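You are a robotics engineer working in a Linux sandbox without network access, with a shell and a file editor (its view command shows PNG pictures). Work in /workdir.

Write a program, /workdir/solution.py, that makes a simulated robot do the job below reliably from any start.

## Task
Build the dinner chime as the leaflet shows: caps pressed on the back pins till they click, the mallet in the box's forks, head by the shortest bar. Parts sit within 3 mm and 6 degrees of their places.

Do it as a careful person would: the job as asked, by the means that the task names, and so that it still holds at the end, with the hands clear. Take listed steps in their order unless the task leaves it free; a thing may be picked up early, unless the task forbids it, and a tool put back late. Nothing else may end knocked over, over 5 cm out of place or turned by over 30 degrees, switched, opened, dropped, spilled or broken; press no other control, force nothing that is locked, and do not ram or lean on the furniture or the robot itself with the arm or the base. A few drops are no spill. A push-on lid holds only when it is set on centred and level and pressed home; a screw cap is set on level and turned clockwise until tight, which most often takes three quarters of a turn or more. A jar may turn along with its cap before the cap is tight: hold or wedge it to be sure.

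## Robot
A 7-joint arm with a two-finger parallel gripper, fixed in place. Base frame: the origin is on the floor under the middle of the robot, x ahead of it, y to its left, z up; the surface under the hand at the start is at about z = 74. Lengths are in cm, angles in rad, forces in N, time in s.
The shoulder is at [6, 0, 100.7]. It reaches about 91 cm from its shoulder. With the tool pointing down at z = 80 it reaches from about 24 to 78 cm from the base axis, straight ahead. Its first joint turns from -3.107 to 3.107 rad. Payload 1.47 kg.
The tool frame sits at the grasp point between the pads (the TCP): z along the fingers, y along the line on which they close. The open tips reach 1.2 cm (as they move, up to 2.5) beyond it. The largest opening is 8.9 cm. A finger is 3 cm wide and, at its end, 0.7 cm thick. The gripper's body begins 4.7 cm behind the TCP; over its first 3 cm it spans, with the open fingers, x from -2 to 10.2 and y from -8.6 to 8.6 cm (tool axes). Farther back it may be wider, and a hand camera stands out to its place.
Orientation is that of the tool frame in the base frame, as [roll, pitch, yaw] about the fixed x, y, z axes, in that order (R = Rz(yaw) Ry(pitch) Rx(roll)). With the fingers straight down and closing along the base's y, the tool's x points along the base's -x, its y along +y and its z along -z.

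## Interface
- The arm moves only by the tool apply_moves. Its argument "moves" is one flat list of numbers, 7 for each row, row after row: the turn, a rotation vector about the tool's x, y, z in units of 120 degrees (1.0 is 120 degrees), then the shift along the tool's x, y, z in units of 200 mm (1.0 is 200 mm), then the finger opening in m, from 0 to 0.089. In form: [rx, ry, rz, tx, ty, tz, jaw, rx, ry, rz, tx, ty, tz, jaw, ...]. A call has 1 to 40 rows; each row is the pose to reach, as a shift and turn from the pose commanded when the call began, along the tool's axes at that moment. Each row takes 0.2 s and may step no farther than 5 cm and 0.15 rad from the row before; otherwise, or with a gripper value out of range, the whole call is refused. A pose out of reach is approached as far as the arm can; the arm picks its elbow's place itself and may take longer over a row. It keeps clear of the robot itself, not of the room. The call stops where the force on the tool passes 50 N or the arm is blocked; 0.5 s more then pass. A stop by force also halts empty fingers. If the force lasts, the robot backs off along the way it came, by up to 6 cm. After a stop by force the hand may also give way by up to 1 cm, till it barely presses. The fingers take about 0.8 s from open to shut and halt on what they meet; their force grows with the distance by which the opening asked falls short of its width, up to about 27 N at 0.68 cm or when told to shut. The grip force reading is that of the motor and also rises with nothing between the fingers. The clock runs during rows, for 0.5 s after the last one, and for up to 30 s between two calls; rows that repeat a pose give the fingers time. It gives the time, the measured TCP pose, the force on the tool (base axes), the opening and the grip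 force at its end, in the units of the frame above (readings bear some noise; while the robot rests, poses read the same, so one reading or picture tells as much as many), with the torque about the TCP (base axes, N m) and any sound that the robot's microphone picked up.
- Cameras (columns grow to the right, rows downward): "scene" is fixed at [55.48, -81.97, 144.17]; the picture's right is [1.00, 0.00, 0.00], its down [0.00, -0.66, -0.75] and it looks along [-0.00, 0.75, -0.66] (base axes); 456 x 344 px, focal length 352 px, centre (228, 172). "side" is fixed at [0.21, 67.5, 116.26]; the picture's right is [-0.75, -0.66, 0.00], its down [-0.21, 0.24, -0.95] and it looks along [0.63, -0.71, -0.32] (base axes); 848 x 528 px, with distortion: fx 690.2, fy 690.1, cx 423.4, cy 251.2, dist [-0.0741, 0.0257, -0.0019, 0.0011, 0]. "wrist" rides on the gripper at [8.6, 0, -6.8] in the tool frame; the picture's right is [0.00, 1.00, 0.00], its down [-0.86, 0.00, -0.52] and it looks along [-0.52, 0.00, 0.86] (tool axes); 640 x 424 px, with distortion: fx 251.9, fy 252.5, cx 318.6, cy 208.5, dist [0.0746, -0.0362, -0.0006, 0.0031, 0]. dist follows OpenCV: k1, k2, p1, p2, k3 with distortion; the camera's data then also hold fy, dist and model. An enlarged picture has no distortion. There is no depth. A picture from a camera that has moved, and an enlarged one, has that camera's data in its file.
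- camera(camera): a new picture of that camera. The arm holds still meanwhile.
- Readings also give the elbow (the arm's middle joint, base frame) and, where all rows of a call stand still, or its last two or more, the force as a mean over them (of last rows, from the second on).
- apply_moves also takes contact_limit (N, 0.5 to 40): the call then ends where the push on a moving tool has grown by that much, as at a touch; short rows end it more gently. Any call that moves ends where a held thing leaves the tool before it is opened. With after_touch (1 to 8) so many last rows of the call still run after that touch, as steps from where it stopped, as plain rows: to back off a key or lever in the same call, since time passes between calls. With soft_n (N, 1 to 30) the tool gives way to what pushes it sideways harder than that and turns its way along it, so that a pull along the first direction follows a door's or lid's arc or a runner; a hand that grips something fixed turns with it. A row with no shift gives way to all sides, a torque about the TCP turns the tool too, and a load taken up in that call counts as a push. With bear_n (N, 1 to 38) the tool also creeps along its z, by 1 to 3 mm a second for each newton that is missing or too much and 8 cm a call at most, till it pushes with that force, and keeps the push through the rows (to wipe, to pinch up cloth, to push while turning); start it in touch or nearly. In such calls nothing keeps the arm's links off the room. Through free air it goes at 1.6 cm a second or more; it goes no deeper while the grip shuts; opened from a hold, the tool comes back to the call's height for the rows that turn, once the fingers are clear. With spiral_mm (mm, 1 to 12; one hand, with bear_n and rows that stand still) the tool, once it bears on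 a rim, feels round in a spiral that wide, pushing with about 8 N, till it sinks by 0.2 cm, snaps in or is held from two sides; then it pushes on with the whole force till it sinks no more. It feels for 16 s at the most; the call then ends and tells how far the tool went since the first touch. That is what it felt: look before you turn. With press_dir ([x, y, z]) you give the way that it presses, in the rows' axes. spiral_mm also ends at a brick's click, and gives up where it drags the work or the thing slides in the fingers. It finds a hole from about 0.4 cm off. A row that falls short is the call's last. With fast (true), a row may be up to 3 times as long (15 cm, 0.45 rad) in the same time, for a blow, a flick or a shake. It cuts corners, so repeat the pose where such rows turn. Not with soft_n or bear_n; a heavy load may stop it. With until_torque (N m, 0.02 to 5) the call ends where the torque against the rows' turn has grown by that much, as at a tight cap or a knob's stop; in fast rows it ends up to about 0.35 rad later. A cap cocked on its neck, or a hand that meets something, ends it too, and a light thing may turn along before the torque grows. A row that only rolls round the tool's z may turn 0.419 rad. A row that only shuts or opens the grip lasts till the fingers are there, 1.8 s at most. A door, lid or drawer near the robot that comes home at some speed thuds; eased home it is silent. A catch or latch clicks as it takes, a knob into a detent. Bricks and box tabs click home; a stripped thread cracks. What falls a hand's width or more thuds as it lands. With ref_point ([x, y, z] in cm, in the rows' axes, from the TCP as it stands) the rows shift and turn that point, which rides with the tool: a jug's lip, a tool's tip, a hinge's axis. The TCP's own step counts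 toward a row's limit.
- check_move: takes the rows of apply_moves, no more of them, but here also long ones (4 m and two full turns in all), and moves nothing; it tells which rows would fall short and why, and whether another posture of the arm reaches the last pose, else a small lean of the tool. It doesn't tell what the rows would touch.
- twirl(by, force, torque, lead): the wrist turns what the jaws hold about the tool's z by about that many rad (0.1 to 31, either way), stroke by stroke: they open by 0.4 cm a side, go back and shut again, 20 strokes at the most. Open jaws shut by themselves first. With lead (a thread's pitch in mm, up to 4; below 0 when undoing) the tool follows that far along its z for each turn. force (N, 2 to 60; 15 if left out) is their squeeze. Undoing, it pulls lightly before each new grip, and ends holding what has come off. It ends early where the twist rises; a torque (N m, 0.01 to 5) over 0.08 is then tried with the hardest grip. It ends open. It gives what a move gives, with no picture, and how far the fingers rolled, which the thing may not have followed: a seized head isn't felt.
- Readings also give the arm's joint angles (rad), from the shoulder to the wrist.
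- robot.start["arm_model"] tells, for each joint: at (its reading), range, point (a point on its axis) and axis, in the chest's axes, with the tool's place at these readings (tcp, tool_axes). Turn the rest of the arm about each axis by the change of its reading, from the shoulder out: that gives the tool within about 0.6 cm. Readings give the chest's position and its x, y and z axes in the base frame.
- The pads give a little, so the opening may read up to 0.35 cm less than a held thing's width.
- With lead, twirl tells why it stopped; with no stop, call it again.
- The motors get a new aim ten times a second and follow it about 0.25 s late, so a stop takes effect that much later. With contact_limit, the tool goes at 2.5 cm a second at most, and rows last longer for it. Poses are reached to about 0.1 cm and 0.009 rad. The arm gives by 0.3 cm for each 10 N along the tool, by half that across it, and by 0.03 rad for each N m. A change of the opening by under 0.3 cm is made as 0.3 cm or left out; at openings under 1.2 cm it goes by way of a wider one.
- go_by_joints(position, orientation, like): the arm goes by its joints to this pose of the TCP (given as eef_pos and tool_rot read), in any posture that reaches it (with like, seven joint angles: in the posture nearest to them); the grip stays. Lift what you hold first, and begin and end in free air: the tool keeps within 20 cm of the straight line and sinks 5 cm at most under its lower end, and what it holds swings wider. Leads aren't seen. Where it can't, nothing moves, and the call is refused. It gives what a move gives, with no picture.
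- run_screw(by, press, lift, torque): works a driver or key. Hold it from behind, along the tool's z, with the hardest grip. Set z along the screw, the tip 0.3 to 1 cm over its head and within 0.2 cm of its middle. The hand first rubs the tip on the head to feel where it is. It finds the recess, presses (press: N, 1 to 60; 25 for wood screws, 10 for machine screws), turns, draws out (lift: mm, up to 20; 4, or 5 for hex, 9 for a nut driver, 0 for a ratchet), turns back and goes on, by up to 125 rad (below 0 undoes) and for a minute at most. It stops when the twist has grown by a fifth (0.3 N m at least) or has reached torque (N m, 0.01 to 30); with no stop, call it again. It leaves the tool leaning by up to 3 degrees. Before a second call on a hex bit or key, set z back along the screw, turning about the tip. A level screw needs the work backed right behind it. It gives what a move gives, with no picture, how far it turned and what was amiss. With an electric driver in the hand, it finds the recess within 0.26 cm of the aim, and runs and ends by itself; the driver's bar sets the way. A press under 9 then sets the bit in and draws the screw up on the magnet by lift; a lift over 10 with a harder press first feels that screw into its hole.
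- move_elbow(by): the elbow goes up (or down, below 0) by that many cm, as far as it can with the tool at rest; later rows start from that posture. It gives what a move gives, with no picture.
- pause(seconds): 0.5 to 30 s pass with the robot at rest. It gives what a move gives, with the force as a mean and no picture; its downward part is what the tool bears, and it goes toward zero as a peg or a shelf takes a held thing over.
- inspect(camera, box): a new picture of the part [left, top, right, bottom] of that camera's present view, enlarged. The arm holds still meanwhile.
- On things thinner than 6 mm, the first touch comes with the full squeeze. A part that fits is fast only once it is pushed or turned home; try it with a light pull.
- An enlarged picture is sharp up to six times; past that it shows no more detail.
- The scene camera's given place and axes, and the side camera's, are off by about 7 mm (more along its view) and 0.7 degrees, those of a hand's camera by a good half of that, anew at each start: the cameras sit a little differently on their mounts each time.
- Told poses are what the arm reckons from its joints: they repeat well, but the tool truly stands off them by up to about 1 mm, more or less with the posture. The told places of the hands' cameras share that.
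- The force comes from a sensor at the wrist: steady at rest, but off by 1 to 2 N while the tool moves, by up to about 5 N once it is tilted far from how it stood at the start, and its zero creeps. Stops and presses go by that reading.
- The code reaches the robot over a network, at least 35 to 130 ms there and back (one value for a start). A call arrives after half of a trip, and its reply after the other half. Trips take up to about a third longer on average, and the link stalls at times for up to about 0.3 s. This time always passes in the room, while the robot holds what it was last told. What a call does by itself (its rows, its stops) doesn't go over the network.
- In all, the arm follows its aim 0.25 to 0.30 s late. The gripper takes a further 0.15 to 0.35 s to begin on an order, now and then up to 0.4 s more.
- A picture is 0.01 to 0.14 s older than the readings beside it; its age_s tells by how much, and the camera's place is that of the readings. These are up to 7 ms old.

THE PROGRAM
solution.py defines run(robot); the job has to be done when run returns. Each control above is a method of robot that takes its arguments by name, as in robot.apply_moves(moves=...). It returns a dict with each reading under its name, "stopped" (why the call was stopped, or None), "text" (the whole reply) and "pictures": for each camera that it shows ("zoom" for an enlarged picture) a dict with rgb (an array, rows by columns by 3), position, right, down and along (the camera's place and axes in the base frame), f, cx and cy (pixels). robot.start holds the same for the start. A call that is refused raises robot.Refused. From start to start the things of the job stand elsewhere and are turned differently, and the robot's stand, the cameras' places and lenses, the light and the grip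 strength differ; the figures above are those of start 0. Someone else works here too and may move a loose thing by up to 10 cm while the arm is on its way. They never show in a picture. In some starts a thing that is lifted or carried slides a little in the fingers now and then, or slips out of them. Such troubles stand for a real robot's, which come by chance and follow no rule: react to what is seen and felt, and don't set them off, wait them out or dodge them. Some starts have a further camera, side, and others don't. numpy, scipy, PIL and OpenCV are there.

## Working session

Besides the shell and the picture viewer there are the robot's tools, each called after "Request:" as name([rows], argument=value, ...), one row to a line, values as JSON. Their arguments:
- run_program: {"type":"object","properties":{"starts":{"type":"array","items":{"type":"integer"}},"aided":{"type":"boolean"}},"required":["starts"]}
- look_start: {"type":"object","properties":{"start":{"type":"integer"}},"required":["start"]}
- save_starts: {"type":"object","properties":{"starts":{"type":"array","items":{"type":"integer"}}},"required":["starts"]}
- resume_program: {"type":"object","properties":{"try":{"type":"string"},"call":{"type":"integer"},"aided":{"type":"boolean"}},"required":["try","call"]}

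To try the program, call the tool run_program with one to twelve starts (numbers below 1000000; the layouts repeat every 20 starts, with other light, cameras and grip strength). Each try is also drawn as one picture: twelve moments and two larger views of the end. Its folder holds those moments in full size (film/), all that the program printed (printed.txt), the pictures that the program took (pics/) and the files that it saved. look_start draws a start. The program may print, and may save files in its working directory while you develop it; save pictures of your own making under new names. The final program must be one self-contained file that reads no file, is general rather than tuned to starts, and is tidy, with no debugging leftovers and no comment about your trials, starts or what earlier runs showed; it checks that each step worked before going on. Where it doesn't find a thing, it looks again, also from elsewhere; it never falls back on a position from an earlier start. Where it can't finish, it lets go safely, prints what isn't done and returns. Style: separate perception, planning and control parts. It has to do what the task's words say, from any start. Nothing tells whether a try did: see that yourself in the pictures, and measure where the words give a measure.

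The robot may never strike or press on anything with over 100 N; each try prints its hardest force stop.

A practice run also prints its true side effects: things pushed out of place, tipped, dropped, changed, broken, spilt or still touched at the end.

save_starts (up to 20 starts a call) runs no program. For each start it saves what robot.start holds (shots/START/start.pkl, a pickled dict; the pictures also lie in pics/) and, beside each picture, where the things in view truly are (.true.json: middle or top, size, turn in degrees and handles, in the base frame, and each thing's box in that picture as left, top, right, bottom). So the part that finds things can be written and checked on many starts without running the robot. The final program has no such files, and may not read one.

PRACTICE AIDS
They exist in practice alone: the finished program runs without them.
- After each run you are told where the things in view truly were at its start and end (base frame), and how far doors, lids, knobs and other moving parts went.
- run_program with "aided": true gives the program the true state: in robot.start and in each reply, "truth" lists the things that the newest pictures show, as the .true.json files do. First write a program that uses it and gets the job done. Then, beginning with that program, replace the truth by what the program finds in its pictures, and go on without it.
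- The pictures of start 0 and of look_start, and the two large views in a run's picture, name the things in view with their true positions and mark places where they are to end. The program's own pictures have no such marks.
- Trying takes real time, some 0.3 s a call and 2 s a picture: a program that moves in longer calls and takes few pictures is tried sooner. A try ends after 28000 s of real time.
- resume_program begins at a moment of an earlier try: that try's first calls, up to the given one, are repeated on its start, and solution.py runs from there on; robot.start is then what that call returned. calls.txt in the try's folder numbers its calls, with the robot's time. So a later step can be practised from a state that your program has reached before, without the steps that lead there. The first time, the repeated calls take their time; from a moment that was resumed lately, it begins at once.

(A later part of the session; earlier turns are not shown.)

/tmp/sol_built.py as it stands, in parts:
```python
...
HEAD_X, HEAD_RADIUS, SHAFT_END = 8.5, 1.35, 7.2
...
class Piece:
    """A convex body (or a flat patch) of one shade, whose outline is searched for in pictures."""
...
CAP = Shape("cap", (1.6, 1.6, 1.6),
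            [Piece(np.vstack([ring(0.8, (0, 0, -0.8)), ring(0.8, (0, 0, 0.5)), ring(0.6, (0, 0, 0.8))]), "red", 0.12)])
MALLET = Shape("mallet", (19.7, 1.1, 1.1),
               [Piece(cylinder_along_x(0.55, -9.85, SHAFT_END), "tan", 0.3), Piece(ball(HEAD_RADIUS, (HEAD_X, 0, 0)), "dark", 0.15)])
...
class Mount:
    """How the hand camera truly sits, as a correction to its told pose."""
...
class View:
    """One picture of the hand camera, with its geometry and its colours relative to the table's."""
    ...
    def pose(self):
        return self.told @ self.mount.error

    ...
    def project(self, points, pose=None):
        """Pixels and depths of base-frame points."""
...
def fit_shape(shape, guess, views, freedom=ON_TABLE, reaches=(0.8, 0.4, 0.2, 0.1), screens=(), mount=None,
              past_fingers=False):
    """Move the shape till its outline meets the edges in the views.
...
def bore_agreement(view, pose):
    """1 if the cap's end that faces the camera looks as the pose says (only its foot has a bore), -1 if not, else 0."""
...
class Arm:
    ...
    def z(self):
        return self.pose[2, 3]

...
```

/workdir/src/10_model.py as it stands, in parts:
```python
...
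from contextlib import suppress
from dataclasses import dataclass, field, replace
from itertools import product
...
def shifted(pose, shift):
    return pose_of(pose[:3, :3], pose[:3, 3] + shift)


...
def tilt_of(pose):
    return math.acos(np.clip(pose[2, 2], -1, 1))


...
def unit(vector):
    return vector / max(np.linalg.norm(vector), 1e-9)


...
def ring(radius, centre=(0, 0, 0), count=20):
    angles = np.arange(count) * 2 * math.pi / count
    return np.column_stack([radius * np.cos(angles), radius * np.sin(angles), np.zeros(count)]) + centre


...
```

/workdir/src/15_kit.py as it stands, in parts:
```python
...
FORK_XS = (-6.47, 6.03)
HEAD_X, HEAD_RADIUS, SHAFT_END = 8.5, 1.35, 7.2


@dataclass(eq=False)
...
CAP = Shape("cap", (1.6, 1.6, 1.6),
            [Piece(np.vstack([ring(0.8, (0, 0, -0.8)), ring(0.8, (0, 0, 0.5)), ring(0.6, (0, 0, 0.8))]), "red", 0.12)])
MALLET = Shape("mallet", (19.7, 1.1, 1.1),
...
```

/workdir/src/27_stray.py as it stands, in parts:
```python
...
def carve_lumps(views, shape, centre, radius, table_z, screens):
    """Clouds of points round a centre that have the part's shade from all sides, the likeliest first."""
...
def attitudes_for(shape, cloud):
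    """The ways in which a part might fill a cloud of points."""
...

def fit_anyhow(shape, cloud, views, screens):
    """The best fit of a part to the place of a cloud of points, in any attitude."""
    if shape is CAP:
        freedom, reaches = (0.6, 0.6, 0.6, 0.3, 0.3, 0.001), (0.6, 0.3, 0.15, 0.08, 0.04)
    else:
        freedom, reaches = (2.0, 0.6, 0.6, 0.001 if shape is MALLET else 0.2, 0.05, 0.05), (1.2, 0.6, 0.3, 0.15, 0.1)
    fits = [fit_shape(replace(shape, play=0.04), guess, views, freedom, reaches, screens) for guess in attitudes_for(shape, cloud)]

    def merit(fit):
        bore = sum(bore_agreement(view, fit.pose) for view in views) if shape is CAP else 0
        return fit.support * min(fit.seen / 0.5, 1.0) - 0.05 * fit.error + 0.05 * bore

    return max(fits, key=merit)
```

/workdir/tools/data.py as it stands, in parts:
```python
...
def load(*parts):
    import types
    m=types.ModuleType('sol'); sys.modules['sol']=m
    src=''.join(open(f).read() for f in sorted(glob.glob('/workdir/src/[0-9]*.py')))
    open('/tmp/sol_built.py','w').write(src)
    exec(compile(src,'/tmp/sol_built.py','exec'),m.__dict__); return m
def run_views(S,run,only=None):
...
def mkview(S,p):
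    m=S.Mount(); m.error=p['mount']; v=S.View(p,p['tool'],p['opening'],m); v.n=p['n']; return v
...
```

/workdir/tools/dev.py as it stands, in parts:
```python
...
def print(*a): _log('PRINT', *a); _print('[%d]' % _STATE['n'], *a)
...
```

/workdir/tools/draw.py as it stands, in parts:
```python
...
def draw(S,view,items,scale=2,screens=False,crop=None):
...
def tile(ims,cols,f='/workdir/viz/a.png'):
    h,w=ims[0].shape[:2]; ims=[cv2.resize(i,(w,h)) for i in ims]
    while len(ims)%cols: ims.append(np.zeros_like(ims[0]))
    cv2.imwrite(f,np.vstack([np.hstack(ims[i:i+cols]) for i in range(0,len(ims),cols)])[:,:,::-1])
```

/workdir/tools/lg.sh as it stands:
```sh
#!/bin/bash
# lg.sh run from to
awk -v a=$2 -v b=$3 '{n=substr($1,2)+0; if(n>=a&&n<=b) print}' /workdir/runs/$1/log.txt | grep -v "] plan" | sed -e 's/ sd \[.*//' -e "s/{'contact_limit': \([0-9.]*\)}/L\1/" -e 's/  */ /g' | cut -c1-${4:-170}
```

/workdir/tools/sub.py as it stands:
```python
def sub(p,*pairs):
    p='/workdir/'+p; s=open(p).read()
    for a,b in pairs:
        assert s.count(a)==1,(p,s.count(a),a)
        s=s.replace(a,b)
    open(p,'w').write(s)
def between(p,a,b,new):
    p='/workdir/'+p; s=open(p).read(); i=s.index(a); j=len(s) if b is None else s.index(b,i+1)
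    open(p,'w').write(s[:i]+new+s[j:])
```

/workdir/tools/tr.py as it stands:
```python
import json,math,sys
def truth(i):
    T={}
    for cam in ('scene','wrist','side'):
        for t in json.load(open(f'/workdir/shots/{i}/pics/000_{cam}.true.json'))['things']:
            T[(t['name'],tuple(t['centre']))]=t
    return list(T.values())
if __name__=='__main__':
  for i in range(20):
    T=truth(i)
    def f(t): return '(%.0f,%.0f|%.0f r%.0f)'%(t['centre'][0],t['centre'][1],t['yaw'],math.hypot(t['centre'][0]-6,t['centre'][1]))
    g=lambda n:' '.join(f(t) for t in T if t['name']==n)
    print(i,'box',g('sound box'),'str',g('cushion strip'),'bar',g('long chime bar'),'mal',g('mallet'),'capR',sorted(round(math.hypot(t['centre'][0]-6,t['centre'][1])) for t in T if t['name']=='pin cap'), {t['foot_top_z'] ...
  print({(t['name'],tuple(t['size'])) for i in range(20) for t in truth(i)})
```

```bash
cd /workdir && cat > tools/hist.py <<'E'
import sys,pickle,numpy as np
V=pickle.load(open('/workdir/runs/%s/views.pkl'%sys.argv[1],'rb')); last=None
for v in V:
    for t in v['truth'] or []:
        if t['name']==sys.argv[2]:
            k=(tuple(t['centre']),t['yaw'],t['tilt'])
            if last is None or np.abs(np.subtract(k[0],last[0])).max()>0.15 or abs(k[1]-last[1])>1.5: print(v['n'],k); last=k
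E
python tools/hist.py 016_start45 "longest chime bar"; tools/lg.sh 016_start45 62 76 200; tools/lg.sh 016_start45 1 18 200 | grep -v apply
```

```text
3 ((52.2, 18.1, 75.7), -104.0, 0)
66 ((58.6, -8.1, 85.3), -177.0, 0)
68 ((58.5, -8.2, 82.0), -178.0, 0)
73 ((58.5, -8.3, 79.7), -177.0, 0)
850 ((59.1, -8.3, 80.6), 176.0, 9)
863 ((59.6, -8.3, 80.0), 171.0, 3)
876 ((59.9, -8.3, 80.0), 168.0, 6)
[62 111s] apply 1 [52.44, 18.03, 77.35] F [0.0, 0.0, 0.1] o 3.19 g 27.6 J -0.1 2.1 0.0 0.6 0.6 e126 
[63 112s] apply 5 L10.0 [52.44, 18.02, 79.85] F [-0.2, -0.1, -0.9] o 3.19 g 27.9 J -0.1 2.1 0.0 0.7 0.6 e126 
[63 112s] -- seat
[64 114s] apply 4 [52.49, 17.98, 87.12] F [-0.2, -0.2, -0.9] o 3.19 g 28.0 J -0.1 2.1 0.0 0.9 0.6 e128 
[65 118s] apply 15 [58.6, -8.29, 86.99] F [0.0, -0.2, -0.8] o 3.19 g 28.2 J -0.4 1.9 0.2 0.9 1.3 e127 
[66 118s] in_hand bar (-0.05 0.01 1.58|-180.0 0.0 0.1) <-0.05 -0.01 0.00|0.0 -0.0 -0.1> sup 0.85 seen 0.76 err 0.47
[66 118s] TRUE longest chime bar in tool [-0.14 0.06 1.73] est-true [ 0.05 -0.08 0.15] tilt 0 est 0.4
[66 118s] fit_box box (67.08 -9.43 78.53|-0.0 0.0 2.5) <0.03 0.00 0.06|-0.0 0.0 -0.1> sup 0.98 seen 0.53 err 0.52
[67 121s] apply 9 L6.0 [58.52, -8.35, 83.65] F [0.0, 0.1, -0.9] o 3.19 g 27.9 J -0.4 2.0 0.2 0.8 1.3 e126 
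[68 121s] in_hand bar (-0.05 0.01 1.58|-180.0 0.0 0.1) <-0.00 -0.00 0.00|-0.0 -0.0 0.0> sup 0.94 seen 0.76 err 0.53
[68 121s] TRUE longest chime bar in tool [-0.14 0.08 1.68] est-true [ 0.07 -0.08 0.1 ] tilt 0 est 0.2
[68 121s] fit_box box (67.09 -9.47 78.54|0.0 -0.0 2.5) <0.01 -0.03 0.07|0.0 -0.0 0.1> sup 1.00 seen 0.44 err 0.57
[69 122s] apply 3 [58.63, -8.37, 83.48] F [0.0, -0.2, -0.7] o 3.19 g 28.0 J -0.3 2.0 0.2 0.8 1.2 e126 
[70 125s] apply 13 L4.0 [58.59, -8.48, 81.37] F [-0.2, 0.1, 0.1] o 3.19 g 27.9 J -0.3 2.0 0.2 0.8 1.2 e125 stopped in row 13: TOUCH
[71 127s] apply 1 [58.59, -8.48, 81.37] F [0.0, 0.0, 0.0] o 4.2 g 0.1 J -0.3 2.0 0.2 0.8 1.2 e125 
[72 129s] apply 8 [58.63, -8.45, 87.1] F [0.1, -0.2, 0.1] o 4.2 g 0.2 J -0.4 1.9 0.1 0.9 1.3 e127 
[72 129s] -- confirm
[73 129s] fit_box box (67.09 -9.45 78.53|-0.0 0.0 2.6) <-0.00 0.01 0.06|-0.0 0.0 0.1> sup 0.98 seen 0.62 err 0.56
[73 129s] sight_seated bar (58.65 -8.39 79.85|0.0 0.0 0.0) <0.02 -0.06 0.02|0.0 0.0 0.0> sup 1.00 seen 1.00 err 0.34
[73 129s] ===== long bar table_z 74.07
[73 129s] -- take
[74 132s] apply 13 [55.25, 28.99, 86.95] F [-0.1, -0.2, -0.1] o 6.49 g 0.0 J 0.0 1.8 -0.0 1.0 0.8 e125 
[75 132s] update 75 b17(55.2 28.9 q0.79) b13(53.6 23.5 q0.69) n 8
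[76 136s] apply 16 L6.0 [55.15, 28.92, 80.14] F [0.2, 0.0, 0.0] o 4.47 g 0.2 J 0.0 1.8 -0.0 0.8 0.8 e123 
[15 28s] fit_mount box (67.08 -9.43 78.45|-0.0 -0.0 2.5) <-0.46 -0.01 0.05|-0.0 -0.0 -0.1> sup 0.99 seen 0.85 err 0.33
[17 30s] fit_box box (67.12 -9.46 78.46|-0.0 -0.0 2.4) <0.04 -0.03 0.06|-0.0 -0.0 -0.1> sup 0.99 seen 0.42 err 0.35
[18 34s] fit_mount box (67.08 -9.43 78.49|-0.0 -0.1 2.5) <-0.00 0.00 0.02|-0.0 -0.1 -0.0> sup 0.99 seen 0.85 err 0.32
[18 34s] update 3 s21(74.7 -27.1 q0.80) b17(55.2 28.9 q0.79) b13(53.8 23.5 q0.79) b19(52.4 18.0 q0.80) b15(51.0 12.6 q0.79) c2(59.2 -31.4 q0.80) c2(59.6 -38.6 q0.76) c2(54.0 -36.4 q0.80) n 8
[18 34s] update 5 s21(74.7 -27.0 q0.80) c2(59.2 -31.3 q0.80) c2(59.5 -38.4 q0.80) c2(54.0 -36.3 q0.80) s21(40.2 -21.3 q0.80) c2(74.0 -40.0 q0.80) m20(53.9 -43.9 q0.70) n 11
[18 34s] update 7 s21(74.7 -27.0 q0.80) c2(59.3 -31.3 q0.80) c2(59.6 -38.4 q0.80) c2(54.1 -36.2 q0.80) c2(74.1 -40.0 q0.80) m20(53.9 -43.8 q0.79) n 11
[18 34s] update 9 s21(74.7 -27.0 q0.80) c2(59.2 -31.4 q0.80) c2(59.6 -38.4 q0.80) c2(54.0 -36.3 q0.80) c2(74.0 -39.9 q0.79) n 11
[18 34s] update 11 n 11
[18 34s] update 13 s21(74.7 -27.1 q0.72) b17(55.1 29.1 q0.77) b13(53.7 23.7 q0.76) c2(59.2 -31.4 q0.80) c2(59.5 -38.6 q0.79) c2(54.0 -36.4 q0.80) c2(74.1 -40.2 q0.80) n 11
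[18 34s] update 15 s21(74.8 -27.2 q0.79) c2(59.2 -31.4 q0.80) c2(59.5 -38.8 q0.77) n 11
[18 34s] ===== back cushion strip table_z 74.07
[18 34s] -- take
```

```bash
cd /workdir && cat > tools/story.py <<'E'
import sys,re
a,b=int(sys.argv[2]),int(sys.argv[3]); out=[]
for l in open('/workdir/runs/%s/log.txt'%sys.argv[1]):
    m=re.match(r'\[(\d+) \d+s\]\s+(.*)',l)
    if not m or not a<=int(m[1])<=b: continue
    n,s=m[1],m[2]
    if s.startswith('anyhow'):
        g=re.match(r'anyhow \((\S+) (\S+) (\S+)\|.*tilt (\S+) sup (\S+)',s); out.append('\n%s fit(%s %s %s t%s s%s)'%(n,*g.groups()))
    elif re.match(r'TRUE [a-z ]+ \[.*yaw',s): out.append(re.sub(r'TRUE [a-z ]+ ','T',s).replace(', ',' ').replace('tilt ','t').replace('yaw ','y'))
    elif s.startswith('plan') and 'None' not in s:
        g=re.search(r"'c([\d.]+)', array\(\[\s*(\S+)\s*,\s*(\S+)\s*,\s*(\S+)\s*\]\), 't(\S+) ",s); out.append('P(c%s l%.0f t%s)'%(g[1],float(g[3]),g[5]))
    elif s.startswith('--') and 'examine' not in s: out.append(s[3:]+n)
    elif s.startswith('-- examine'): out.append('ex')
    elif s.startswith(('PRINT','=====','FORCED')): out.append('\n%s %s'%(n,s[:70]))
    elif 'TOUCH' in s: out.append('T!')
    elif 'out of reach' in s: out.append('OOR!')
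    elif s.startswith('go_by'): out.append('J')
    elif 'spiral' in s: out.append('SPIRAL')
    elif 'bear_n' in s: out.append('bear')
    elif 'snap' in s: out.append('snap')
    elif re.match(r'apply 1 .* o 0\.\d+ g 2',s): out.append('empty')
print(' '.join(out))
E
python tools/story.py 016_start47 285 700
```

```text
T! press_home285 T! T! 
289 ===== cap of the shortest bar table_z 73.96 P(c0.0 l15 t15) take289 ex J J 
311 fit(70.07 -17.14 75.04 t13 s0.52) T[70.1 -17.1 74.8] t87 y18.0 P(c0.0 l15 t1) take313 ex J J 
335 fit(70.06 -17.20 74.72 t81 s0.61) T[70.1 -17.1 74.8] t87 y18.0 P(c0.0 l15 t3) take337 ex J J 
359 fit(70.05 -17.14 75.05 t14 s0.53) T[70.1 -17.1 74.8] t87 y18.0 P(c0.0 l15 t5) take361 ex J J 
383 fit(70.03 -17.21 74.78 t82 s0.63) T[70.1 -17.1 74.8] t87 y18.0 P(c0.0 l15 t-1) take385 ex J J 
408 fit(70.08 -17.20 74.73 t81 s0.62) T[70.1 -17.1 74.8] t87 y18.0 P(c0.0 l15 t0) take410 ex J J 
432 fit(70.06 -17.21 74.76 t81 s0.65) T[70.1 -17.1 74.8] t87 y18.0 P(c0.0 l15 t-6) take434 ex J J 
456 fit(70.09 -17.20 74.72 t81 s0.65) T[70.1 -17.1 74.8] t87 y18.0 P(c0.0 l15 t-4) take458 
461 PRINT cap of the shortest bar: the part could not be taken ex J J 
480 fit(70.05 -17.15 75.02 t14 s0.53) T[70.1 -17.1 74.8] t87 y18.0 P(c0.0 l15 t5) take482 ex J J 
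504 fit(70.02 -17.19 74.80 t81 s0.60) T[70.1 -17.1 74.8] t87 y18.0 P(c0.0 l15 t-7) take506 ex J J 
528 fit(70.06 -17.14 75.03 t13 s0.54) T[70.1 -17.1 74.8] t87 y18.0 P(c0.0 l15 t5) take530 ex J J 
552 fit(70.04 -17.15 75.02 t14 s0.51) T[70.1 -17.1 74.8] t87 y18.0 P(c0.0 l15 t5) take554 ex J J 
576 fit(70.08 -17.19 74.77 t81 s0.65) T[70.1 -17.1 74.8] t87 y18.0 P(c3.0 l-7 t-61) take576 put_down585 T! ex J J J 
612 fit(69.97 -17.41 74.93 t1 s0.87) T[70.0 -17.3 74.8] t0 y116.0 P(c0.0 l15 t15) take612 seat621 
622 FORCED DROP 2 
624 PRINT cap of the shortest bar: it slipped out of the fingers ex J J 
643 fit(65.73 -8.16 74.87 t1 s0.67) T[65.8 -8.0 74.8] t0 y127.0 P(c0.7 l8 t-82) take643 seat652 T! press_home661 T! T! 
665 ===== mallet table_z 73.96 P(c0.4 l-0 t-130) take665 seat673 T! true_up_mallet683 confirm683 T! confirm692 check694 
696 PRINT The dinner chime is built.
```

```bash
cd /workdir && python tools/story.py 016_start49 36 110;  python tools/story.py 016_start49 236 730; python tools/story.py 016_start41 216 540
```

```text
confirm37 
38 ===== front cushion strip table_z 73.94 P(c0.1 l-0 t16) take38 seat47 
49 PRINT front cushion strip: it slipped out of the fingers ex J J 
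65 fit(59.20 -15.39 74.66 t1 s1.00) T[59.1 -15.3 74.5] t0 y-171.0 P(c0.1 l8 t24) take65 seat73 
80 PRINT front cushion strip: it slipped out of the fingers ex J J 
97 fit(61.16 2.68 78.95 t0 s0.99) T[61.1 2.8 78.9] t0 y-82.0 
97 ===== longest bar table_z 73.94 P(c0.1 l-0 t-26) take97 seat105

236 FORCED DROP 6 
238 PRINT cap of the long bar: it slipped out of the fingers ex J J 
257 fit(69.79 3.01 80.32 t180 s0.85) T[69.7 3.1 80.2] t180 y78.0 P(c11.5 l65 t87) take257 put_down266 T! ex J J 
292 fit(63.24 -17.64 74.93 t87 s0.82) T[63.1 -17.6 74.8] t87 y-115.0 P(c6.7 l45 t-1) take292 put_down301 J T! ex J J 
328 fit(68.85 -18.15 74.91 t180 s0.85) T[68.8 -18.1 74.8] t180 y28.0 P(c10.4 l-14 t-82) take328 put_down337 T! ex J J J 
365 fit(62.55 -17.68 74.81 t87 s0.71) T[62.5 -17.6 74.8] t87 y99.0 P(c2.2 l-14 t28) take365 put_down374 T! ex J J J 
401 fit(62.66 -17.57 74.86 t0 s0.79) T[62.6 -17.5 74.8] t0 y64.0 P(c0.0 l15 t17) take401 seat410 T! press_home419 T! T! bear SPIRAL press_home429 T! T! 
433 ===== cap of the short bar table_z 73.94 P(c1.0 l36 t-6) P(c0.0 l15 t6) take433 seat442 
443 FORCED DROP 3 
445 PRINT cap of the short bar: it slipped out of the fingers ex J J 
464 fit(58.71 -24.30 74.86 t85 s0.73) T[58.7 -24.2 74.8] t87 y-14.0 P(c2.7 l-14 t92) take464 put_down473 OOR! OOR! ex J J J 
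501 fit(62.49 -24.22 75.14 t7 s0.61) T[62.4 -24.2 74.8] t90 y-98.0 P(c1.0 l36 t-6) take501 seat510 T! press_home519 T! T! 
523 ===== cap of the shortest bar table_z 73.94 J P(c0.0 l15 t-6) take527 ex J J 
549 fit(62.49 -24.26 74.94 t89 s0.79) T[62.4 -24.2 74.8] t90 y-98.0 P(c2.8 l65 t16) take549 put_down558 J 
563 PRINT cap of the shortest bar: it slipped out of the fingers ex J J 
583 fit(57.88 -33.45 74.81 t84 s0.79) T[57.8 -33.3 74.8] t87 y151.0 P(c2.3 l-14 t94) take583 put_down592 T! ex J J J 
619 fit(64.08 -24.28 74.89 t0 s0.84) T[64.0 -24.2 74.8] t0 y85.0 P(c0.0 l15 t8) take619 seat628 
629 FORCED DROP 0 
631 PRINT cap of the shortest bar: it slipped out of the fingers ex J J 
650 fit(64.54 -24.30 74.80 t87 s0.81) T[64.5 -24.2 74.8] t90 y-170.0 P(c2.3 l-14 t-56) take650 put_down659 T! ex J J J 
686 fit(64.06 -24.15 74.91 t0 s0.90) T[64.0 -24.1 74.8] t0 y-167.0 P(c0.0 l15 t8) take686 seat695 T! press_home704 T! T! 
708 ===== mallet table_z 73.94 P(c0.0 l-0 t7) take708 seat716 T! true_up_mallet725 confirm725 check727 
729 PRINT The dinner chime is built.

216 FORCED DROP 5 
218 PRINT cap of the long bar: it slipped out of the fingers ex J J 
237 fit(56.03 -27.51 74.86 t87 s0.83) T[56.1 -27.5 74.8] t90 y-164.0 P(c3.5 l-7 t134) take237 put_down246 T! ex J 
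270 fit(47.49 -25.22 74.87 t0 s0.87) T[47.5 -25.2 74.8] t0 y115.0 P(c0.0 l15 t16) take270 seat279 
281 PRINT cap of the long bar: it slipped out of the fingers ex J 
298 fit(55.56 -25.33 74.90 t88 s0.73) T[55.6 -25.3 74.8] t87 y-43.0 P(c2.4 l-14 t-106) take298 put_down307 OOR! OOR! ex J 
331 fit(38.29 -28.79 74.91 t91 s0.73) T[38.3 -28.7 74.8] t90 y-117.0 P(c2.8 l65 t15) take331 put_down340 J T! ex 
363 fit(47.98 -25.60 74.91 t0 s0.87) T[48.0 -25.5 74.8] t0 y163.0 P(c0.0 l15 t16) take363 seat372 T! press_home381 T! 
385 ===== cap of the short bar table_z 73.99 P(c0.4 l30 t-3) P(c0.0 l15 t20) take385 seat394 
395 FORCED DROP 6 
397 PRINT cap of the short bar: it slipped out of the fingers ex J P(c0.4 l30 t-3) take405 seat414 T! press_home423 T! 
427 ===== cap of the shortest bar table_z 73.99 P(c0.4 l-0 t-67) take433 put_down442 T! ex J J 
467 fit(53.96 -29.79 74.93 t0 s0.96) T[54.0 -29.7 74.8] t0 y0.0 P(c0.0 l15 t17) take467 seat476 
477 FORCED DROP 7 
479 PRINT cap of the shortest bar: it slipped out of the fingers ex J J 
498 fit(70.90 -14.13 80.93 t0 s0.75) T[71.0 -14.1 80.8] t0 y16.0 P(c0.3 l8 t57) take498 seat507 T! press_home516 T! T! 
520 ===== mallet table_z 73.99 P(c1.1 l22 t9) take520 seat528 T! true_up_mallet537 confirm537 check539
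```

```bash
cd /workdir && cat tools/data.py tools/draw.py | head -70; ls runs/016_start47/pics | sed -n 1,4p
```

```text
import pickle,glob,re,numpy as np,sys
sys.path.insert(0,'/workdir/tools')
from tr import truth
def sets(pat='runs/00[67]*/log.pkl'):
    for f in sorted(glob.glob('/workdir/'+pat)):
        s=int(re.search(r'start(\d+)',f).group(1))
        yield s,pickle.load(open(f,'rb')),truth(s%20)
def load(*parts):
    import types
    m=types.ModuleType('sol'); sys.modules['sol']=m
    src=''.join(open(f).read() for f in sorted(glob.glob('/workdir/src/[0-9]*.py')))
    open('/tmp/sol_built.py','w').write(src)
    exec(compile(src,'/tmp/sol_built.py','exec'),m.__dict__); return m
def run_views(S,run,only=None):
    import cv2
    F=[f for f in sorted(glob.glob(f'/workdir/runs/{run}/pics/*.png'),key=lambda f:int(f.split('/')[-1].split('_')[0])) if not f.split('/')[-1].startswith('000')]
    P=pickle.load(open(f'/workdir/runs/{run}/views.pkl','rb')); F=F[len(F)-len(P):]; assert len(F)==len(P),(len(F),len(P))
    out=[]
    for p,f in zip(P,F):
        p['zoom']='zoom' in f; p['file']=f
        if only is None or only(p): p['rgb']=cv2.imread(f)[:,:,::-1]; out.append(p)
    return out
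def mkview(S,p):
    m=S.Mount(); m.error=p['mount']; v=S.View(p,p['tool'],p['opening'],m); v.n=p['n']; return v
def shape_of(S,size):
    return min([S.STRIP,S.CAP,S.MALLET]+S.BARS,key=lambda s:abs(s.size[0]-size[0])+abs(s.size[1]-size[1]))
import cv2,numpy as np
def draw(S,view,items,scale=2,screens=False,crop=None):
    im=cv2.resize(view.rgb.astype(np.uint8),None,fx=scale,fy=scale,interpolation=cv2.INTER_CUBIC)
    def dot(px,c,r=1):
        for u,v in (px+0.5)*scale-0.5:
            if abs(u)<9999 and abs(v)<9999: cv2.circle(im,(int(round(u*8)),int(round(v*8))),r*6,c,-1,cv2.LINE_AA,3)
    for shape,pose in items:
        eye=S.apply(S.inverse(pose),view.eye)
        for pc in shape.pieces:
            p,_=S.outline_points(pc,eye)
            if len(p): P=S.apply(pose,p); dot(view.project(P[view.sees(P)])[0],(255,0,255))
    if screens:
        for h in view.screens:
            p,_=S.outline_points(S.Piece(h,'',0.1),view.eye); dot(view.project(p)[0],(0,255,255))
    if crop: im=im[crop[1]*scale:crop[3]*scale,crop[0]*scale:crop[2]*scale]
    return im
def tile(ims,cols,f='/workdir/viz/a.png'):
    h,w=ims[0].shape[:2]; ims=[cv2.resize(i,(w,h)) for i in ims]
    while len(ims)%cols: ims.append(np.zeros_like(ims[0]))
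    cv2.imwrite(f,np.vstack([np.hstack(ims[i:i+cols]) for i in range(0,len(ims),cols)])[:,:,::-1])
000_scene.json
000_scene.png
000_side.json
000_side.png
```

```bash
cd /workdir && cat > /tmp/caps.py <<'E'
# collect every three-view cap examination with its truth
import sys,re,pickle,glob; sys.path.insert(0,'/workdir/tools')
from data import *
S=load(); cases=[]
for run in sorted(glob.glob('/workdir/runs/01[3-9]_*')+glob.glob('/workdir/runs/0[2-9]?_*')):
    try: L=open(run+'/log.txt').read().split('\n')
    except: continue
    name=run.split('/')[-1]; items=[]
    for a,b in zip(L,L[1:]):
        m=re.match(r'\[(\d+) .*anyhow \((\S+) (\S+) (\S+)\|.*tilt (\S+) sup (\S+)',a); t=re.search(r'TRUE pin cap (\[.*\]) tilt (\S+)',b)
        if m and t:
            c=eval(t[1])
            if not any(np.linalg.norm(np.subtract(c,i[1]))<0.15 and i[2]==float(t[2]) for i in items[-2:]) or len(items)<2: items.append((int(m[1]),c,float(t[2]),float(m[5]),float(m[6])))
    if not items: continue
    P=run_views(S,name,lambda p:any(n-12<=p['n']<=n for n,*_ in items))
    for n,c,tilt,ft,fs in items:
        Z=[p for p in P if p['zoom'] and p['n']<=n][-3:]
        plain=[[q for q in P if q['n']==p['n']-1][0] for p in Z]
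        cols=[mkview(S,q).table_colour for q in plain]
        cases.append(dict(run=name,n=n,centre=c,tilt=tilt,fit=(ft,fs),Z=Z,cols=cols))
pickle.dump(cases,open('/tmp/capcases.pkl','wb')); print(len(cases))
for i,c in enumerate(cases): print(i,c['run'][4:],c['n'],c['tilt'],c['fit'],end=' | ')
E
python /tmp/caps.py; cat > /tmp/cv.py <<'E'
import sys,pickle; sys.path.insert(0,'/workdir/tools')
from data import *; from draw import *
S=load(); C=pickle.load(open('/tmp/capcases.pkl','rb')); ims=[]
for i in map(int,sys.argv[1:]):
    c=C[i]
    for p in c['Z']:
        v=mkview(S,p); u,w=v.project(np.array([c['centre']]))[0][0].astype(int); im=np.pad(p['rgb'],((90,90),(90,90),(0,0)))[w:w+180,u:u+180].copy()
        cv2.putText(im,str(i),(2,14),0,0.5,(0,0,255),1); ims.append(im)
tile(ims,6)
E
```

```text
43
0 start46 198 87.0 (84.0, 0.83) | 1 start46 229 0.0 (1.0, 0.93) | 2 start46 279 90.0 (97.0, 0.82) | 3 start46 310 0.0 (0.0, 0.76) | 4 start62 189 0.0 (0.0, 0.98) | 5 start62 240 0.0 (0.0, 0.97) | 6 start62 295 0.0 (0.0, 0.91) | 7 start62 344 0.0 (0.0, 0.95) | 8 start41 184 0.0 (0.0, 0.76) | 9 start41 237 90.0 (87.0, 0.83) | 10 start41 270 0.0 (0.0, 0.87) | 11 start41 298 87.0 (88.0, 0.73) | 12 start41 331 90.0 (91.0, 0.73) | 13 start41 363 0.0 (0.0, 0.87) | 14 start41 467 0.0 (0.0, 0.96) | 15 start41 498 0.0 (0.0, 0.75) | 16 start44 165 180.0 (180.0, 0.88) | 17 start45 156 0.0 (0.0, 0.87) | 18 start45 185 0.0 (1.0, 0.75) | 19 start45 554 0.0 (0.0, 0.8) | 20 start45 905 0.0 (0.0, 0.98) | 21 start45 958 0.0 (1.0, 0.84) | 22 start45 1011 0.0 (0.0, 0.86) | 23 start46 166 0.0 (0.0, 0.93) | 24 start46 219 0.0 (1.0, 0.98) | 25 start46 272 0.0 (1.0, 0.88) | 26 start46 325 87.0 (88.0, 0.85) | 27 start47 160 0.0 (0.0, 0.75) | 28 start47 214 0.0 (3.0, 0.84) | 29 start47 267 87.0 (14.0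, 0.52) | 30 start47 612 0.0 (1.0, 0.87) | 31 start47 643 0.0 (1.0, 0.67) | 32 start49 203 0.0 (0.0, 0.85) | 33 start49 257 180.0 (180.0, 0.85) | 34 start49 292 87.0 (87.0, 0.82) | 35 start49 328 180.0 (180.0, 0.85) | 36 start49 365 87.0 (87.0, 0.71) | 37 start49 401 0.0 (0.0, 0.79) | 38 start49 464 87.0 (85.0, 0.73) | 39 start49 501 90.0 (7.0, 0.61) | 40 start49 583 87.0 (84.0, 0.79) | 41 start49 619 0.0 (0.0, 0.84) | 42 start49 650 90.0 (87.0, 0.81) | 
```

```bash
cd /workdir && python /tmp/cv.py 29 31 34 39 36 38 11 35
```

```text
(no output)
```

View /workdir/viz/a.png

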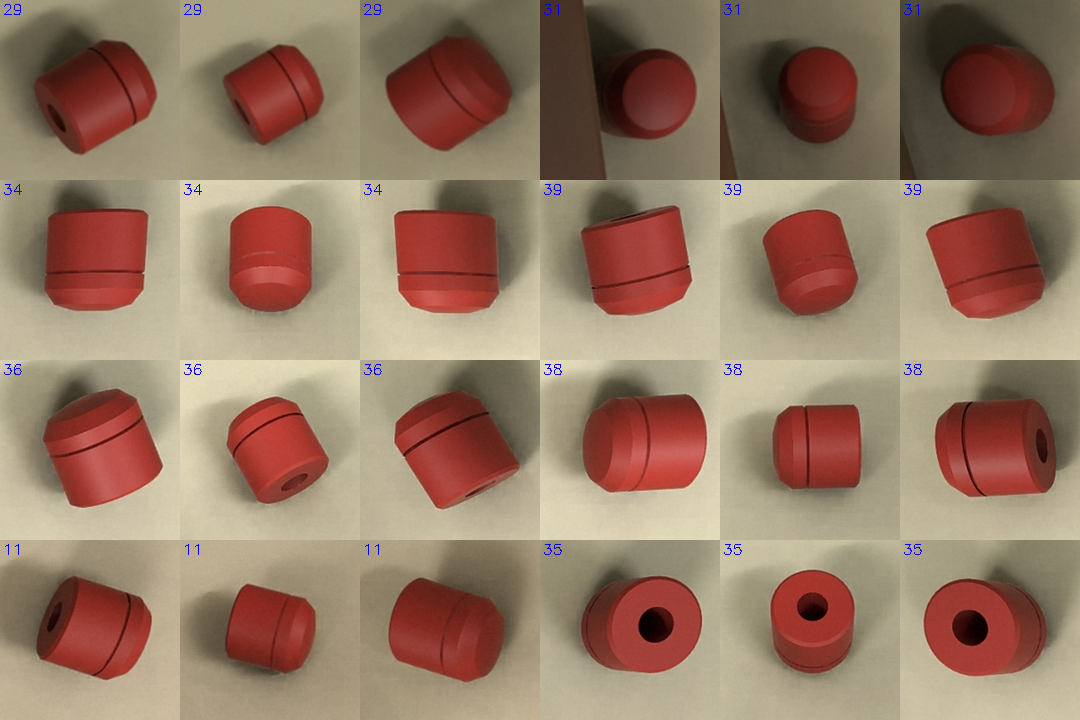

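```bash
cd /workdir && cat > /tmp/e.py <<'E'
from sub import *
between('src/27_stray.py','def fit_anyhow',None,'''def aligned(view, shape, pose):
    """A twin of the view with its camera shifted till the part appears at the pose, for the arm's reckoning is not that fine."""
    fit = fit_shape(shape, pose, [view], (0.15, 0.15, 0.15, 0.001, 0.001, 0.001), (0.4, 0.2, 0.1))
    twin = copy(view)
    twin.told = shifted(view.told, pose[:3, 3] - fit.pose[:3, 3])
    return twin


def fit_anyhow(shape, cloud, views, screens):
    """The best fit of a part to the place of a cloud of points, in any attitude."""
    def merit(fit):
        bore = sum(bore_agreement(view, fit.pose) for view in views) if shape is CAP else 0
        return fit.support * min(fit.seen / 0.5, 1.0) - 0.05 * fit.error + 0.05 * bore

    def best_of(guesses, freedom, reaches):
        return max((fit_shape(replace(shape, play=0.03), guess, views, freedom, reaches, screens) for guess in guesses), key=merit)

    if shape is not CAP:
        return best_of(attitudes_for(shape, cloud), (2.0, 0.6, 0.6, 0.001 if shape is MALLET else 0.2, 0.05, 0.05),
                       (1.2, 0.6, 0.3, 0.15, 0.1))
    fit = best_of(attitudes_for(CAP, cloud)[:1], (0.6, 0.6, 0.6, 0.001, 0.001, 0.001), (0.6, 0.4, 0.3))
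    for _ in range(2):
        views = [aligned(view, CAP, fit.pose) for view in views]
        fit = best_of(attitudes_for(CAP, fit.pose[None, :3, 3]), (0.2, 0.2, 0.2, 0.3, 0.3, 0.001), (0.3, 0.15, 0.08, 0.04))
    return fit
''')
sub('src/10_model.py',('from dataclasses','from copy import copy\nfrom dataclasses'))
E
PYTHONPATH=tools python /tmp/e.py; cat > /tmp/cf.py <<'E'
import sys,pickle,time; sys.path.insert(0,'/workdir/tools')
from data import *
S=load(); C=pickle.load(open('/tmp/capcases.pkl','rb')); t0=time.time()
for i,c in enumerate(C):
    V=[]
    for p,col in zip(c['Z'],c['cols']):
        m=S.Mount(); m.error=p['mount']; V.append(S.View(p,p['tool'],p['opening'],m,col))
    cl=S.carve_lumps(V,S.CAP,np.array(c['centre']),3.3,74.0,[])
    f=S.fit_anyhow(S.CAP,cl[0],V,[]); z=f.pose[:3,2]
    print('%d t%d:%.0f az%.0f s%.2f b%d d%.2f'%(i,c['tilt'],np.degrees(S.tilt_of(f.pose)),np.degrees(np.arctan2(z[1],z[0])),f.support,sum(S.bore_agreement(v,f.pose) for v in V),np.linalg.norm(f.pose[:3,3]-c['centre'])),end=' | ')
print((time.time()-t0)/len(C))
E
python /tmp/cf.py
```

```text
0 t87:88 az91 s0.94 b0 d0.21 | 1 t0:0 az11 s0.95 b3 d0.14 | 2 t90:8 az-20 s0.39 b3 d0.32 | 3 t0:0 az43 s0.98 b3 d0.14 | 4 t0:0 az116 s0.97 b3 d0.12 | 5 t0:0 az-174 s0.98 b3 d0.11 | 6 t0:0 az-71 s0.91 b3 d0.09 | 7 t0:0 az28 s0.95 b3 d0.08 | 8 t0:0 az113 s0.97 b3 d0.17 | 9 t90:87 az106 s0.79 b1 d0.07 | 10 t0:0 az-23 s0.98 b3 d0.10 | 11 t87:88 az-134 s0.83 b2 d0.08 | 12 t90:87 az153 s0.86 b1 d0.21 | 13 t0:0 az-7 s0.97 b3 d0.16 | 14 t0:0 az43 s0.97 b3 d0.14 | 15 t0:0 az166 s0.97 b3 d0.16 | 16 t180:180 az-88 s0.99 b3 d0.18 | 17 t0:0 az96 s0.96 b3 d0.19 | 18 t0:0 az78 s0.84 b3 d0.22 | 19 t0:0 az-34 s0.79 b3 d0.27 | 20 t0:0 az132 s0.97 b3 d0.28 | 21 t0:0 az29 s0.96 b3 d0.22 | 22 t0:0 az175 s0.96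 b3 d0.27 | 23 t0:0 az17 s0.93 b3 d0.13 | 24 t0:0 az-156 s0.99 b3 d0.18 | 25 t0:0 az34 s0.95 b3 d0.18 | 26 t87:87 az180 s0.82 b1 d0.14 | 27 t0:0 az94 s0.92 b3 d0.14 | 28 t0:0 az169 s0.93 b3 d0.20 | 29 t87:12 az163 s0.41 b3 d0.17 | 30 t0:0 az66 s0.94 b3 d0.17 | 31 t0:0 az118 s0.86 b3 d0.17 | 32 t0:0 az3 s0.98 b3 d0.20 | 33 t180:180 az17 s0.99 b3 d0.15 | 34 t87:1 az147 s0.50 b3 d0.37 | 35 t180:180 az38 s0.96 b3 d0.13 | 36 t87:11 az83 s0.42 b3 d0.23 | 37 t0:0 az170 s0.97 b3 d0.14 | 38 t87:88 az68 s0.88 b2 d0.23 | 39 t90:6 az53 s0.50 b3 d0.31 | 40 t87:85 az60 s0.80 b0 d0.17 | 41 t0:0 az34 s0.96 b3 d0.17 | 42 t90:87 az-80 s0.84 b1 d0.18 | 0.9731119954308798
```

```bash
cd /workdir && cat > /tmp/cd.py <<'E'
import sys,pickle,time; sys.path.insert(0,'/workdir/tools')
from data import *; from draw import *
S=load(); C=pickle.load(open('/tmp/capcases.pkl','rb')); ims=[]
for i in (34,29):
    c=C[i]; V=[]
    for p,col in zip(c['Z'],c['cols']):
        m=S.Mount(); m.error=p['mount']; V.append(S.View(p,p['tool'],p['opening'],m,col))
    cl=S.carve_lumps(V,S.CAP,np.array(c['centre']),3.3,74.0,[])[0]; print(cl.mean(0),c['centre'])
    F=[S.fit_shape(S.replace(S.CAP,play=0.03),g,V,(0.6,0.6,0.6,0.3,0.3,0.001),(0.6,0.3,0.15,0.08,0.04)) for g in S.attitudes_for(S.CAP,cl)]
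    print([('%.0f %.0f %.2f'%(np.degrees(S.tilt_of(f.pose)),np.degrees(np.arctan2(f.pose[1,2],f.pose[0,2])),f.support)) for f in F])
    f=max(F[2:],key=lambda f:f.support)
    for v in V:
        u,w=v.project(f.pose[None,:3,3])[0][0].astype(int); ims.append(draw(S,v,[(S.CAP,f.pose)],2,crop=(max(u-85,0),max(w-85,0),u+85,w+85)))
tile(ims,3)
E
python /tmp/cd.py
```

```text
[ 63.25670103 -17.66340206  75.09123711] [63.1, -17.6, 74.8]
['8 -14 0.48', '171 171 0.47', '86 -15 0.61', '90 -5 0.33', '79 71 0.40', '103 71 0.39', '93 158 0.58', '92 162 0.72', '87 162 0.78', '92 172 0.44', '107 -107 0.37', '80 -106 0.36', '88 -20 0.51', '87 -15 0.61']
[ 70.01292135 -17.17134831  75.11235955] [70.1, -17.1, 74.8]
['14 153 0.43', '166 -26 0.42', '77 17 0.33', '79 17 0.34', '89 71 0.16', '98 109 0.39', '98 108 0.43', '101 115 0.33', '102 -163 0.25', '102 -162 0.24', '89 -129 0.26', '81 -77 0.45', '81 -76 0.48', '80 -65 0.37']
```

View /workdir/viz/a.png

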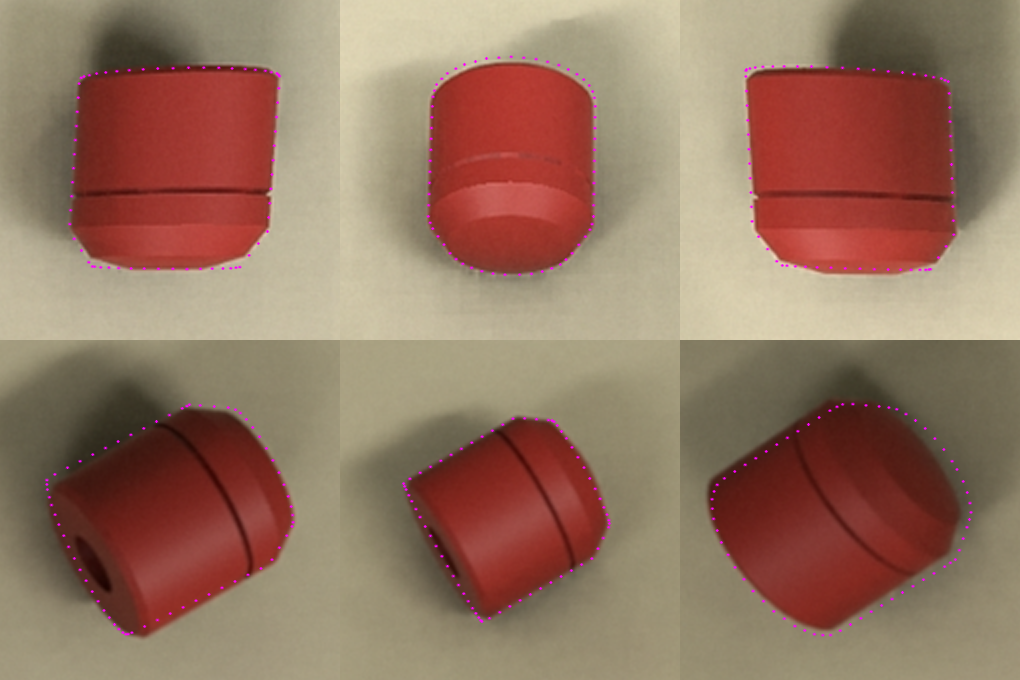

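```bash
cd /workdir && cat > /tmp/e.py <<'E'
from sub import *
sub('src/27_stray.py',('''    twin = copy(view)
    twin.told = shifted(view.told, pose[:3, 3] - fit.pose[:3, 3])
''','''    shift, sight = pose[:3, 3] - fit.pose[:3, 3], unit(pose[:3, 3] - view.eye)
    twin = copy(view)
    twin.told = shifted(view.told, shift - (shift @ sight) * sight)
'''),
('''    for _ in range(2):
        views = [aligned(view, CAP, fit.pose) for view in views]
        fit = best_of(attitudes_for(CAP, fit.pose[None, :3, 3]), (0.2, 0.2, 0.2, 0.3, 0.3, 0.001), (0.3, 0.15, 0.08, 0.04))
''','''    for _ in range(3):
        views = [aligned(view, CAP, fit.pose) for view in views]
        fit = best_of(attitudes_for(CAP, fit.pose[None, :3, 3]), (0.2, 0.2, 0.2, 0.3, 0.3, 0.001), (0.4, 0.25, 0.15, 0.08, 0.04))
'''))
sub('src/10_model.py',('''            [Piece(np.vstack([ring(0.8, (0, 0, -0.8)), ring(0.8, (0, 0, 0.5)), ring(0.6, (0, 0, 0.8))]), "red", 0.12)])''',
'''            [Piece(np.vstack([ring(radius, (0, 0, z)) for radius, z in CAP_PROFILE]), "red", 0.12)])'''),
('HEAD_X, HEAD_RADIUS, SHAFT_END = 8.5, 1.35, 7.2\n','HEAD_X, HEAD_RADIUS, SHAFT_END = 8.5, 1.35, 7.2\nCAP_PROFILE = ((0.76, -0.8), (0.8, -0.75), (0.8, 0.47), (0.65, 0.7), (0.3, 0.8))\n'))
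E
PYTHONPATH=tools python /tmp/e.py; python /tmp/cf.py
```

```text
0 t87:85 az91 s0.84 b1 d0.13 | 1 t0:0 az148 s0.94 b3 d0.14 | 2 t90:93 az-129 s0.85 b-1 d0.20 | 3 t0:0 az103 s0.98 b3 d0.14 | 4 t0:0 az94 s0.97 b3 d0.12 | 5 t0:0 az149 s0.98 b3 d0.11 | 6 t0:0 az-89 s0.91 b3 d0.09 | 7 t0:0 az14 s0.95 b3 d0.08 | 8 t0:0 az149 s0.97 b3 d0.17 | 9 t90:87 az106 s0.78 b1 d0.06 | 10 t0:0 az-56 s0.97 b3 d0.09 | 11 t87:87 az-134 s0.77 b2 d0.04 | 12 t90:85 az153 s0.80 b1 d0.18 | 13 t0:0 az-47 s0.98 b3 d0.15 | 14 t0:0 az151 s0.97 b3 d0.14 | 15 t0:0 az143 s0.96 b3 d0.16 | 16 t180:180 az-88 s0.97 b3 d0.17 | 17 t0:0 az150 s0.97 b3 d0.19 | 18 t0:1 az58 s0.84 b3 d0.23 | 19 t0:0 az63 s0.78 b3 d0.28 | 20 t0:0 az121 s0.97 b3 d0.28 | 21 t0:0 az95 s0.97 b3 d0.21 | 22 t0:0 az98 s0.95 b3 d0.27 | 23 t0:0 az36 s0.93 b3 d0.13 | 24 t0:0 az-32 s0.98 b3 d0.18 | 25 t0:0 az115 s0.96 b3 d0.18 | 26 t87:88 az180 s0.83 b1 d0.13 | 27 t0:1 az161 s0.92 b3 d0.11 | 28 t0:1 az107 s0.93 b3 d0.20 | 29 t87:13 az171 s0.44 b3 d0.17 | 30 t0:0 az165 s0.94 b3 d0.14 | 31 t0:1 az-149 s0.84 b3 d0.16 | 32 t0:0 az21 s0.98 b3 d0.20 | 33 t180:180 az117 s0.99 b3 d0.15 | 34 t87:95 az163 s0.75 b1 d0.37 | 35 t180:180 az4 s0.96 b3 d0.13 | 36 t87:11 az84 s0.41 b3 d0.25 | 37 t0:0 az125 s0.97 b3 d0.14 | 38 t87:84 az68 s0.78 b1 d0.16 | 39 t90:89 az172 s0.81 b1 d0.10 | 40 t87:94 az59 s0.70 b0 d0.24 | 41 t0:0 az51 s0.95 b3 d0.17 | 42 t90:87 az-81 s0.82 b1 d0.13 | 1.784218621808429Traceback (most recent call last):
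  File "/tmp/e.py", line 15, in <module>
    sub('src/10_model.py',('''            [Piece(np.vstack([ring(0.8, (0, 0, -0.8)), ring(0.8, (0, 0, 0.5)), ring(0.6, (0, 0, 0.8))]), "red", 0.12)])''',
    ~~~^^^^^^^^^^^^^^^^^^^^^^^^^^^^^^^^^^^^^^^^^^^^^^^^^^^^^^^^^^^^^^^^^^^^^^^^^^^^^^^^^^^^^^^^^^^^^^^^^^^^^^^^^^^^^^^^^^^^^^^^^^^^^^^^^^^^^^^^^^^^^^^^^^
    '''            [Piece(np.vstack([ring(radius, (0, 0, z)) for radius, z in CAP_PROFILE]), "red", 0.12)])'''),
    ^^^^^^^^^^^^^^^^^^^^^^^^^^^^^^^^^^^^^^^^^^^^^^^^^^^^^^^^^^^^^^^^^^^^^^^^^^^^^^^^^^^^^^^^^^^^^^^^^^^^^^^^^^^^
    ('HEAD_X, HEAD_RADIUS, SHAFT_END = 8.5, 1.35, 7.2\n','HEAD_X, HEAD_RADIUS, SHAFT_END = 8.5, 1.35, 7.2\nCAP_PROFILE = ((0.76, -0.8), (0.8, -0.75), (0.8, 0.47), (0.65, 0.7), (0.3, 0.8))\n'))
    ^^^^^^^^^^^^^^^^^^^^^^^^^^^^^^^^^^^^^^^^^^^^^^^^^^^^^^^^^^^^^^^^^^^^^^^^^^^^^^^^^^^^^^^^^^^^^^^^^^^^^^^^^^^^^^^^^^^^^^^^^^^^^^^^^^^^^^^^^^^^^^^^^^^^^^^^^^^^^^^^^^^^^^^^^^^^^^^^^^^^^^^^^^^^
  File "/workdir/tools/sub.py", line 4, in sub
    assert s.count(a)==1,(p,s.count(a),a)
           ^^^^^^^^^^^^^
AssertionError: ('/workdir/src/10_model.py', 0, '            [Piece(np.vstack([ring(0.8, (0, 0, -0.8)), ring(0.8, (0, 0, 0.5)), ring(0.6, (0, 0, 0.8))]), "red", 0.12)])')
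```

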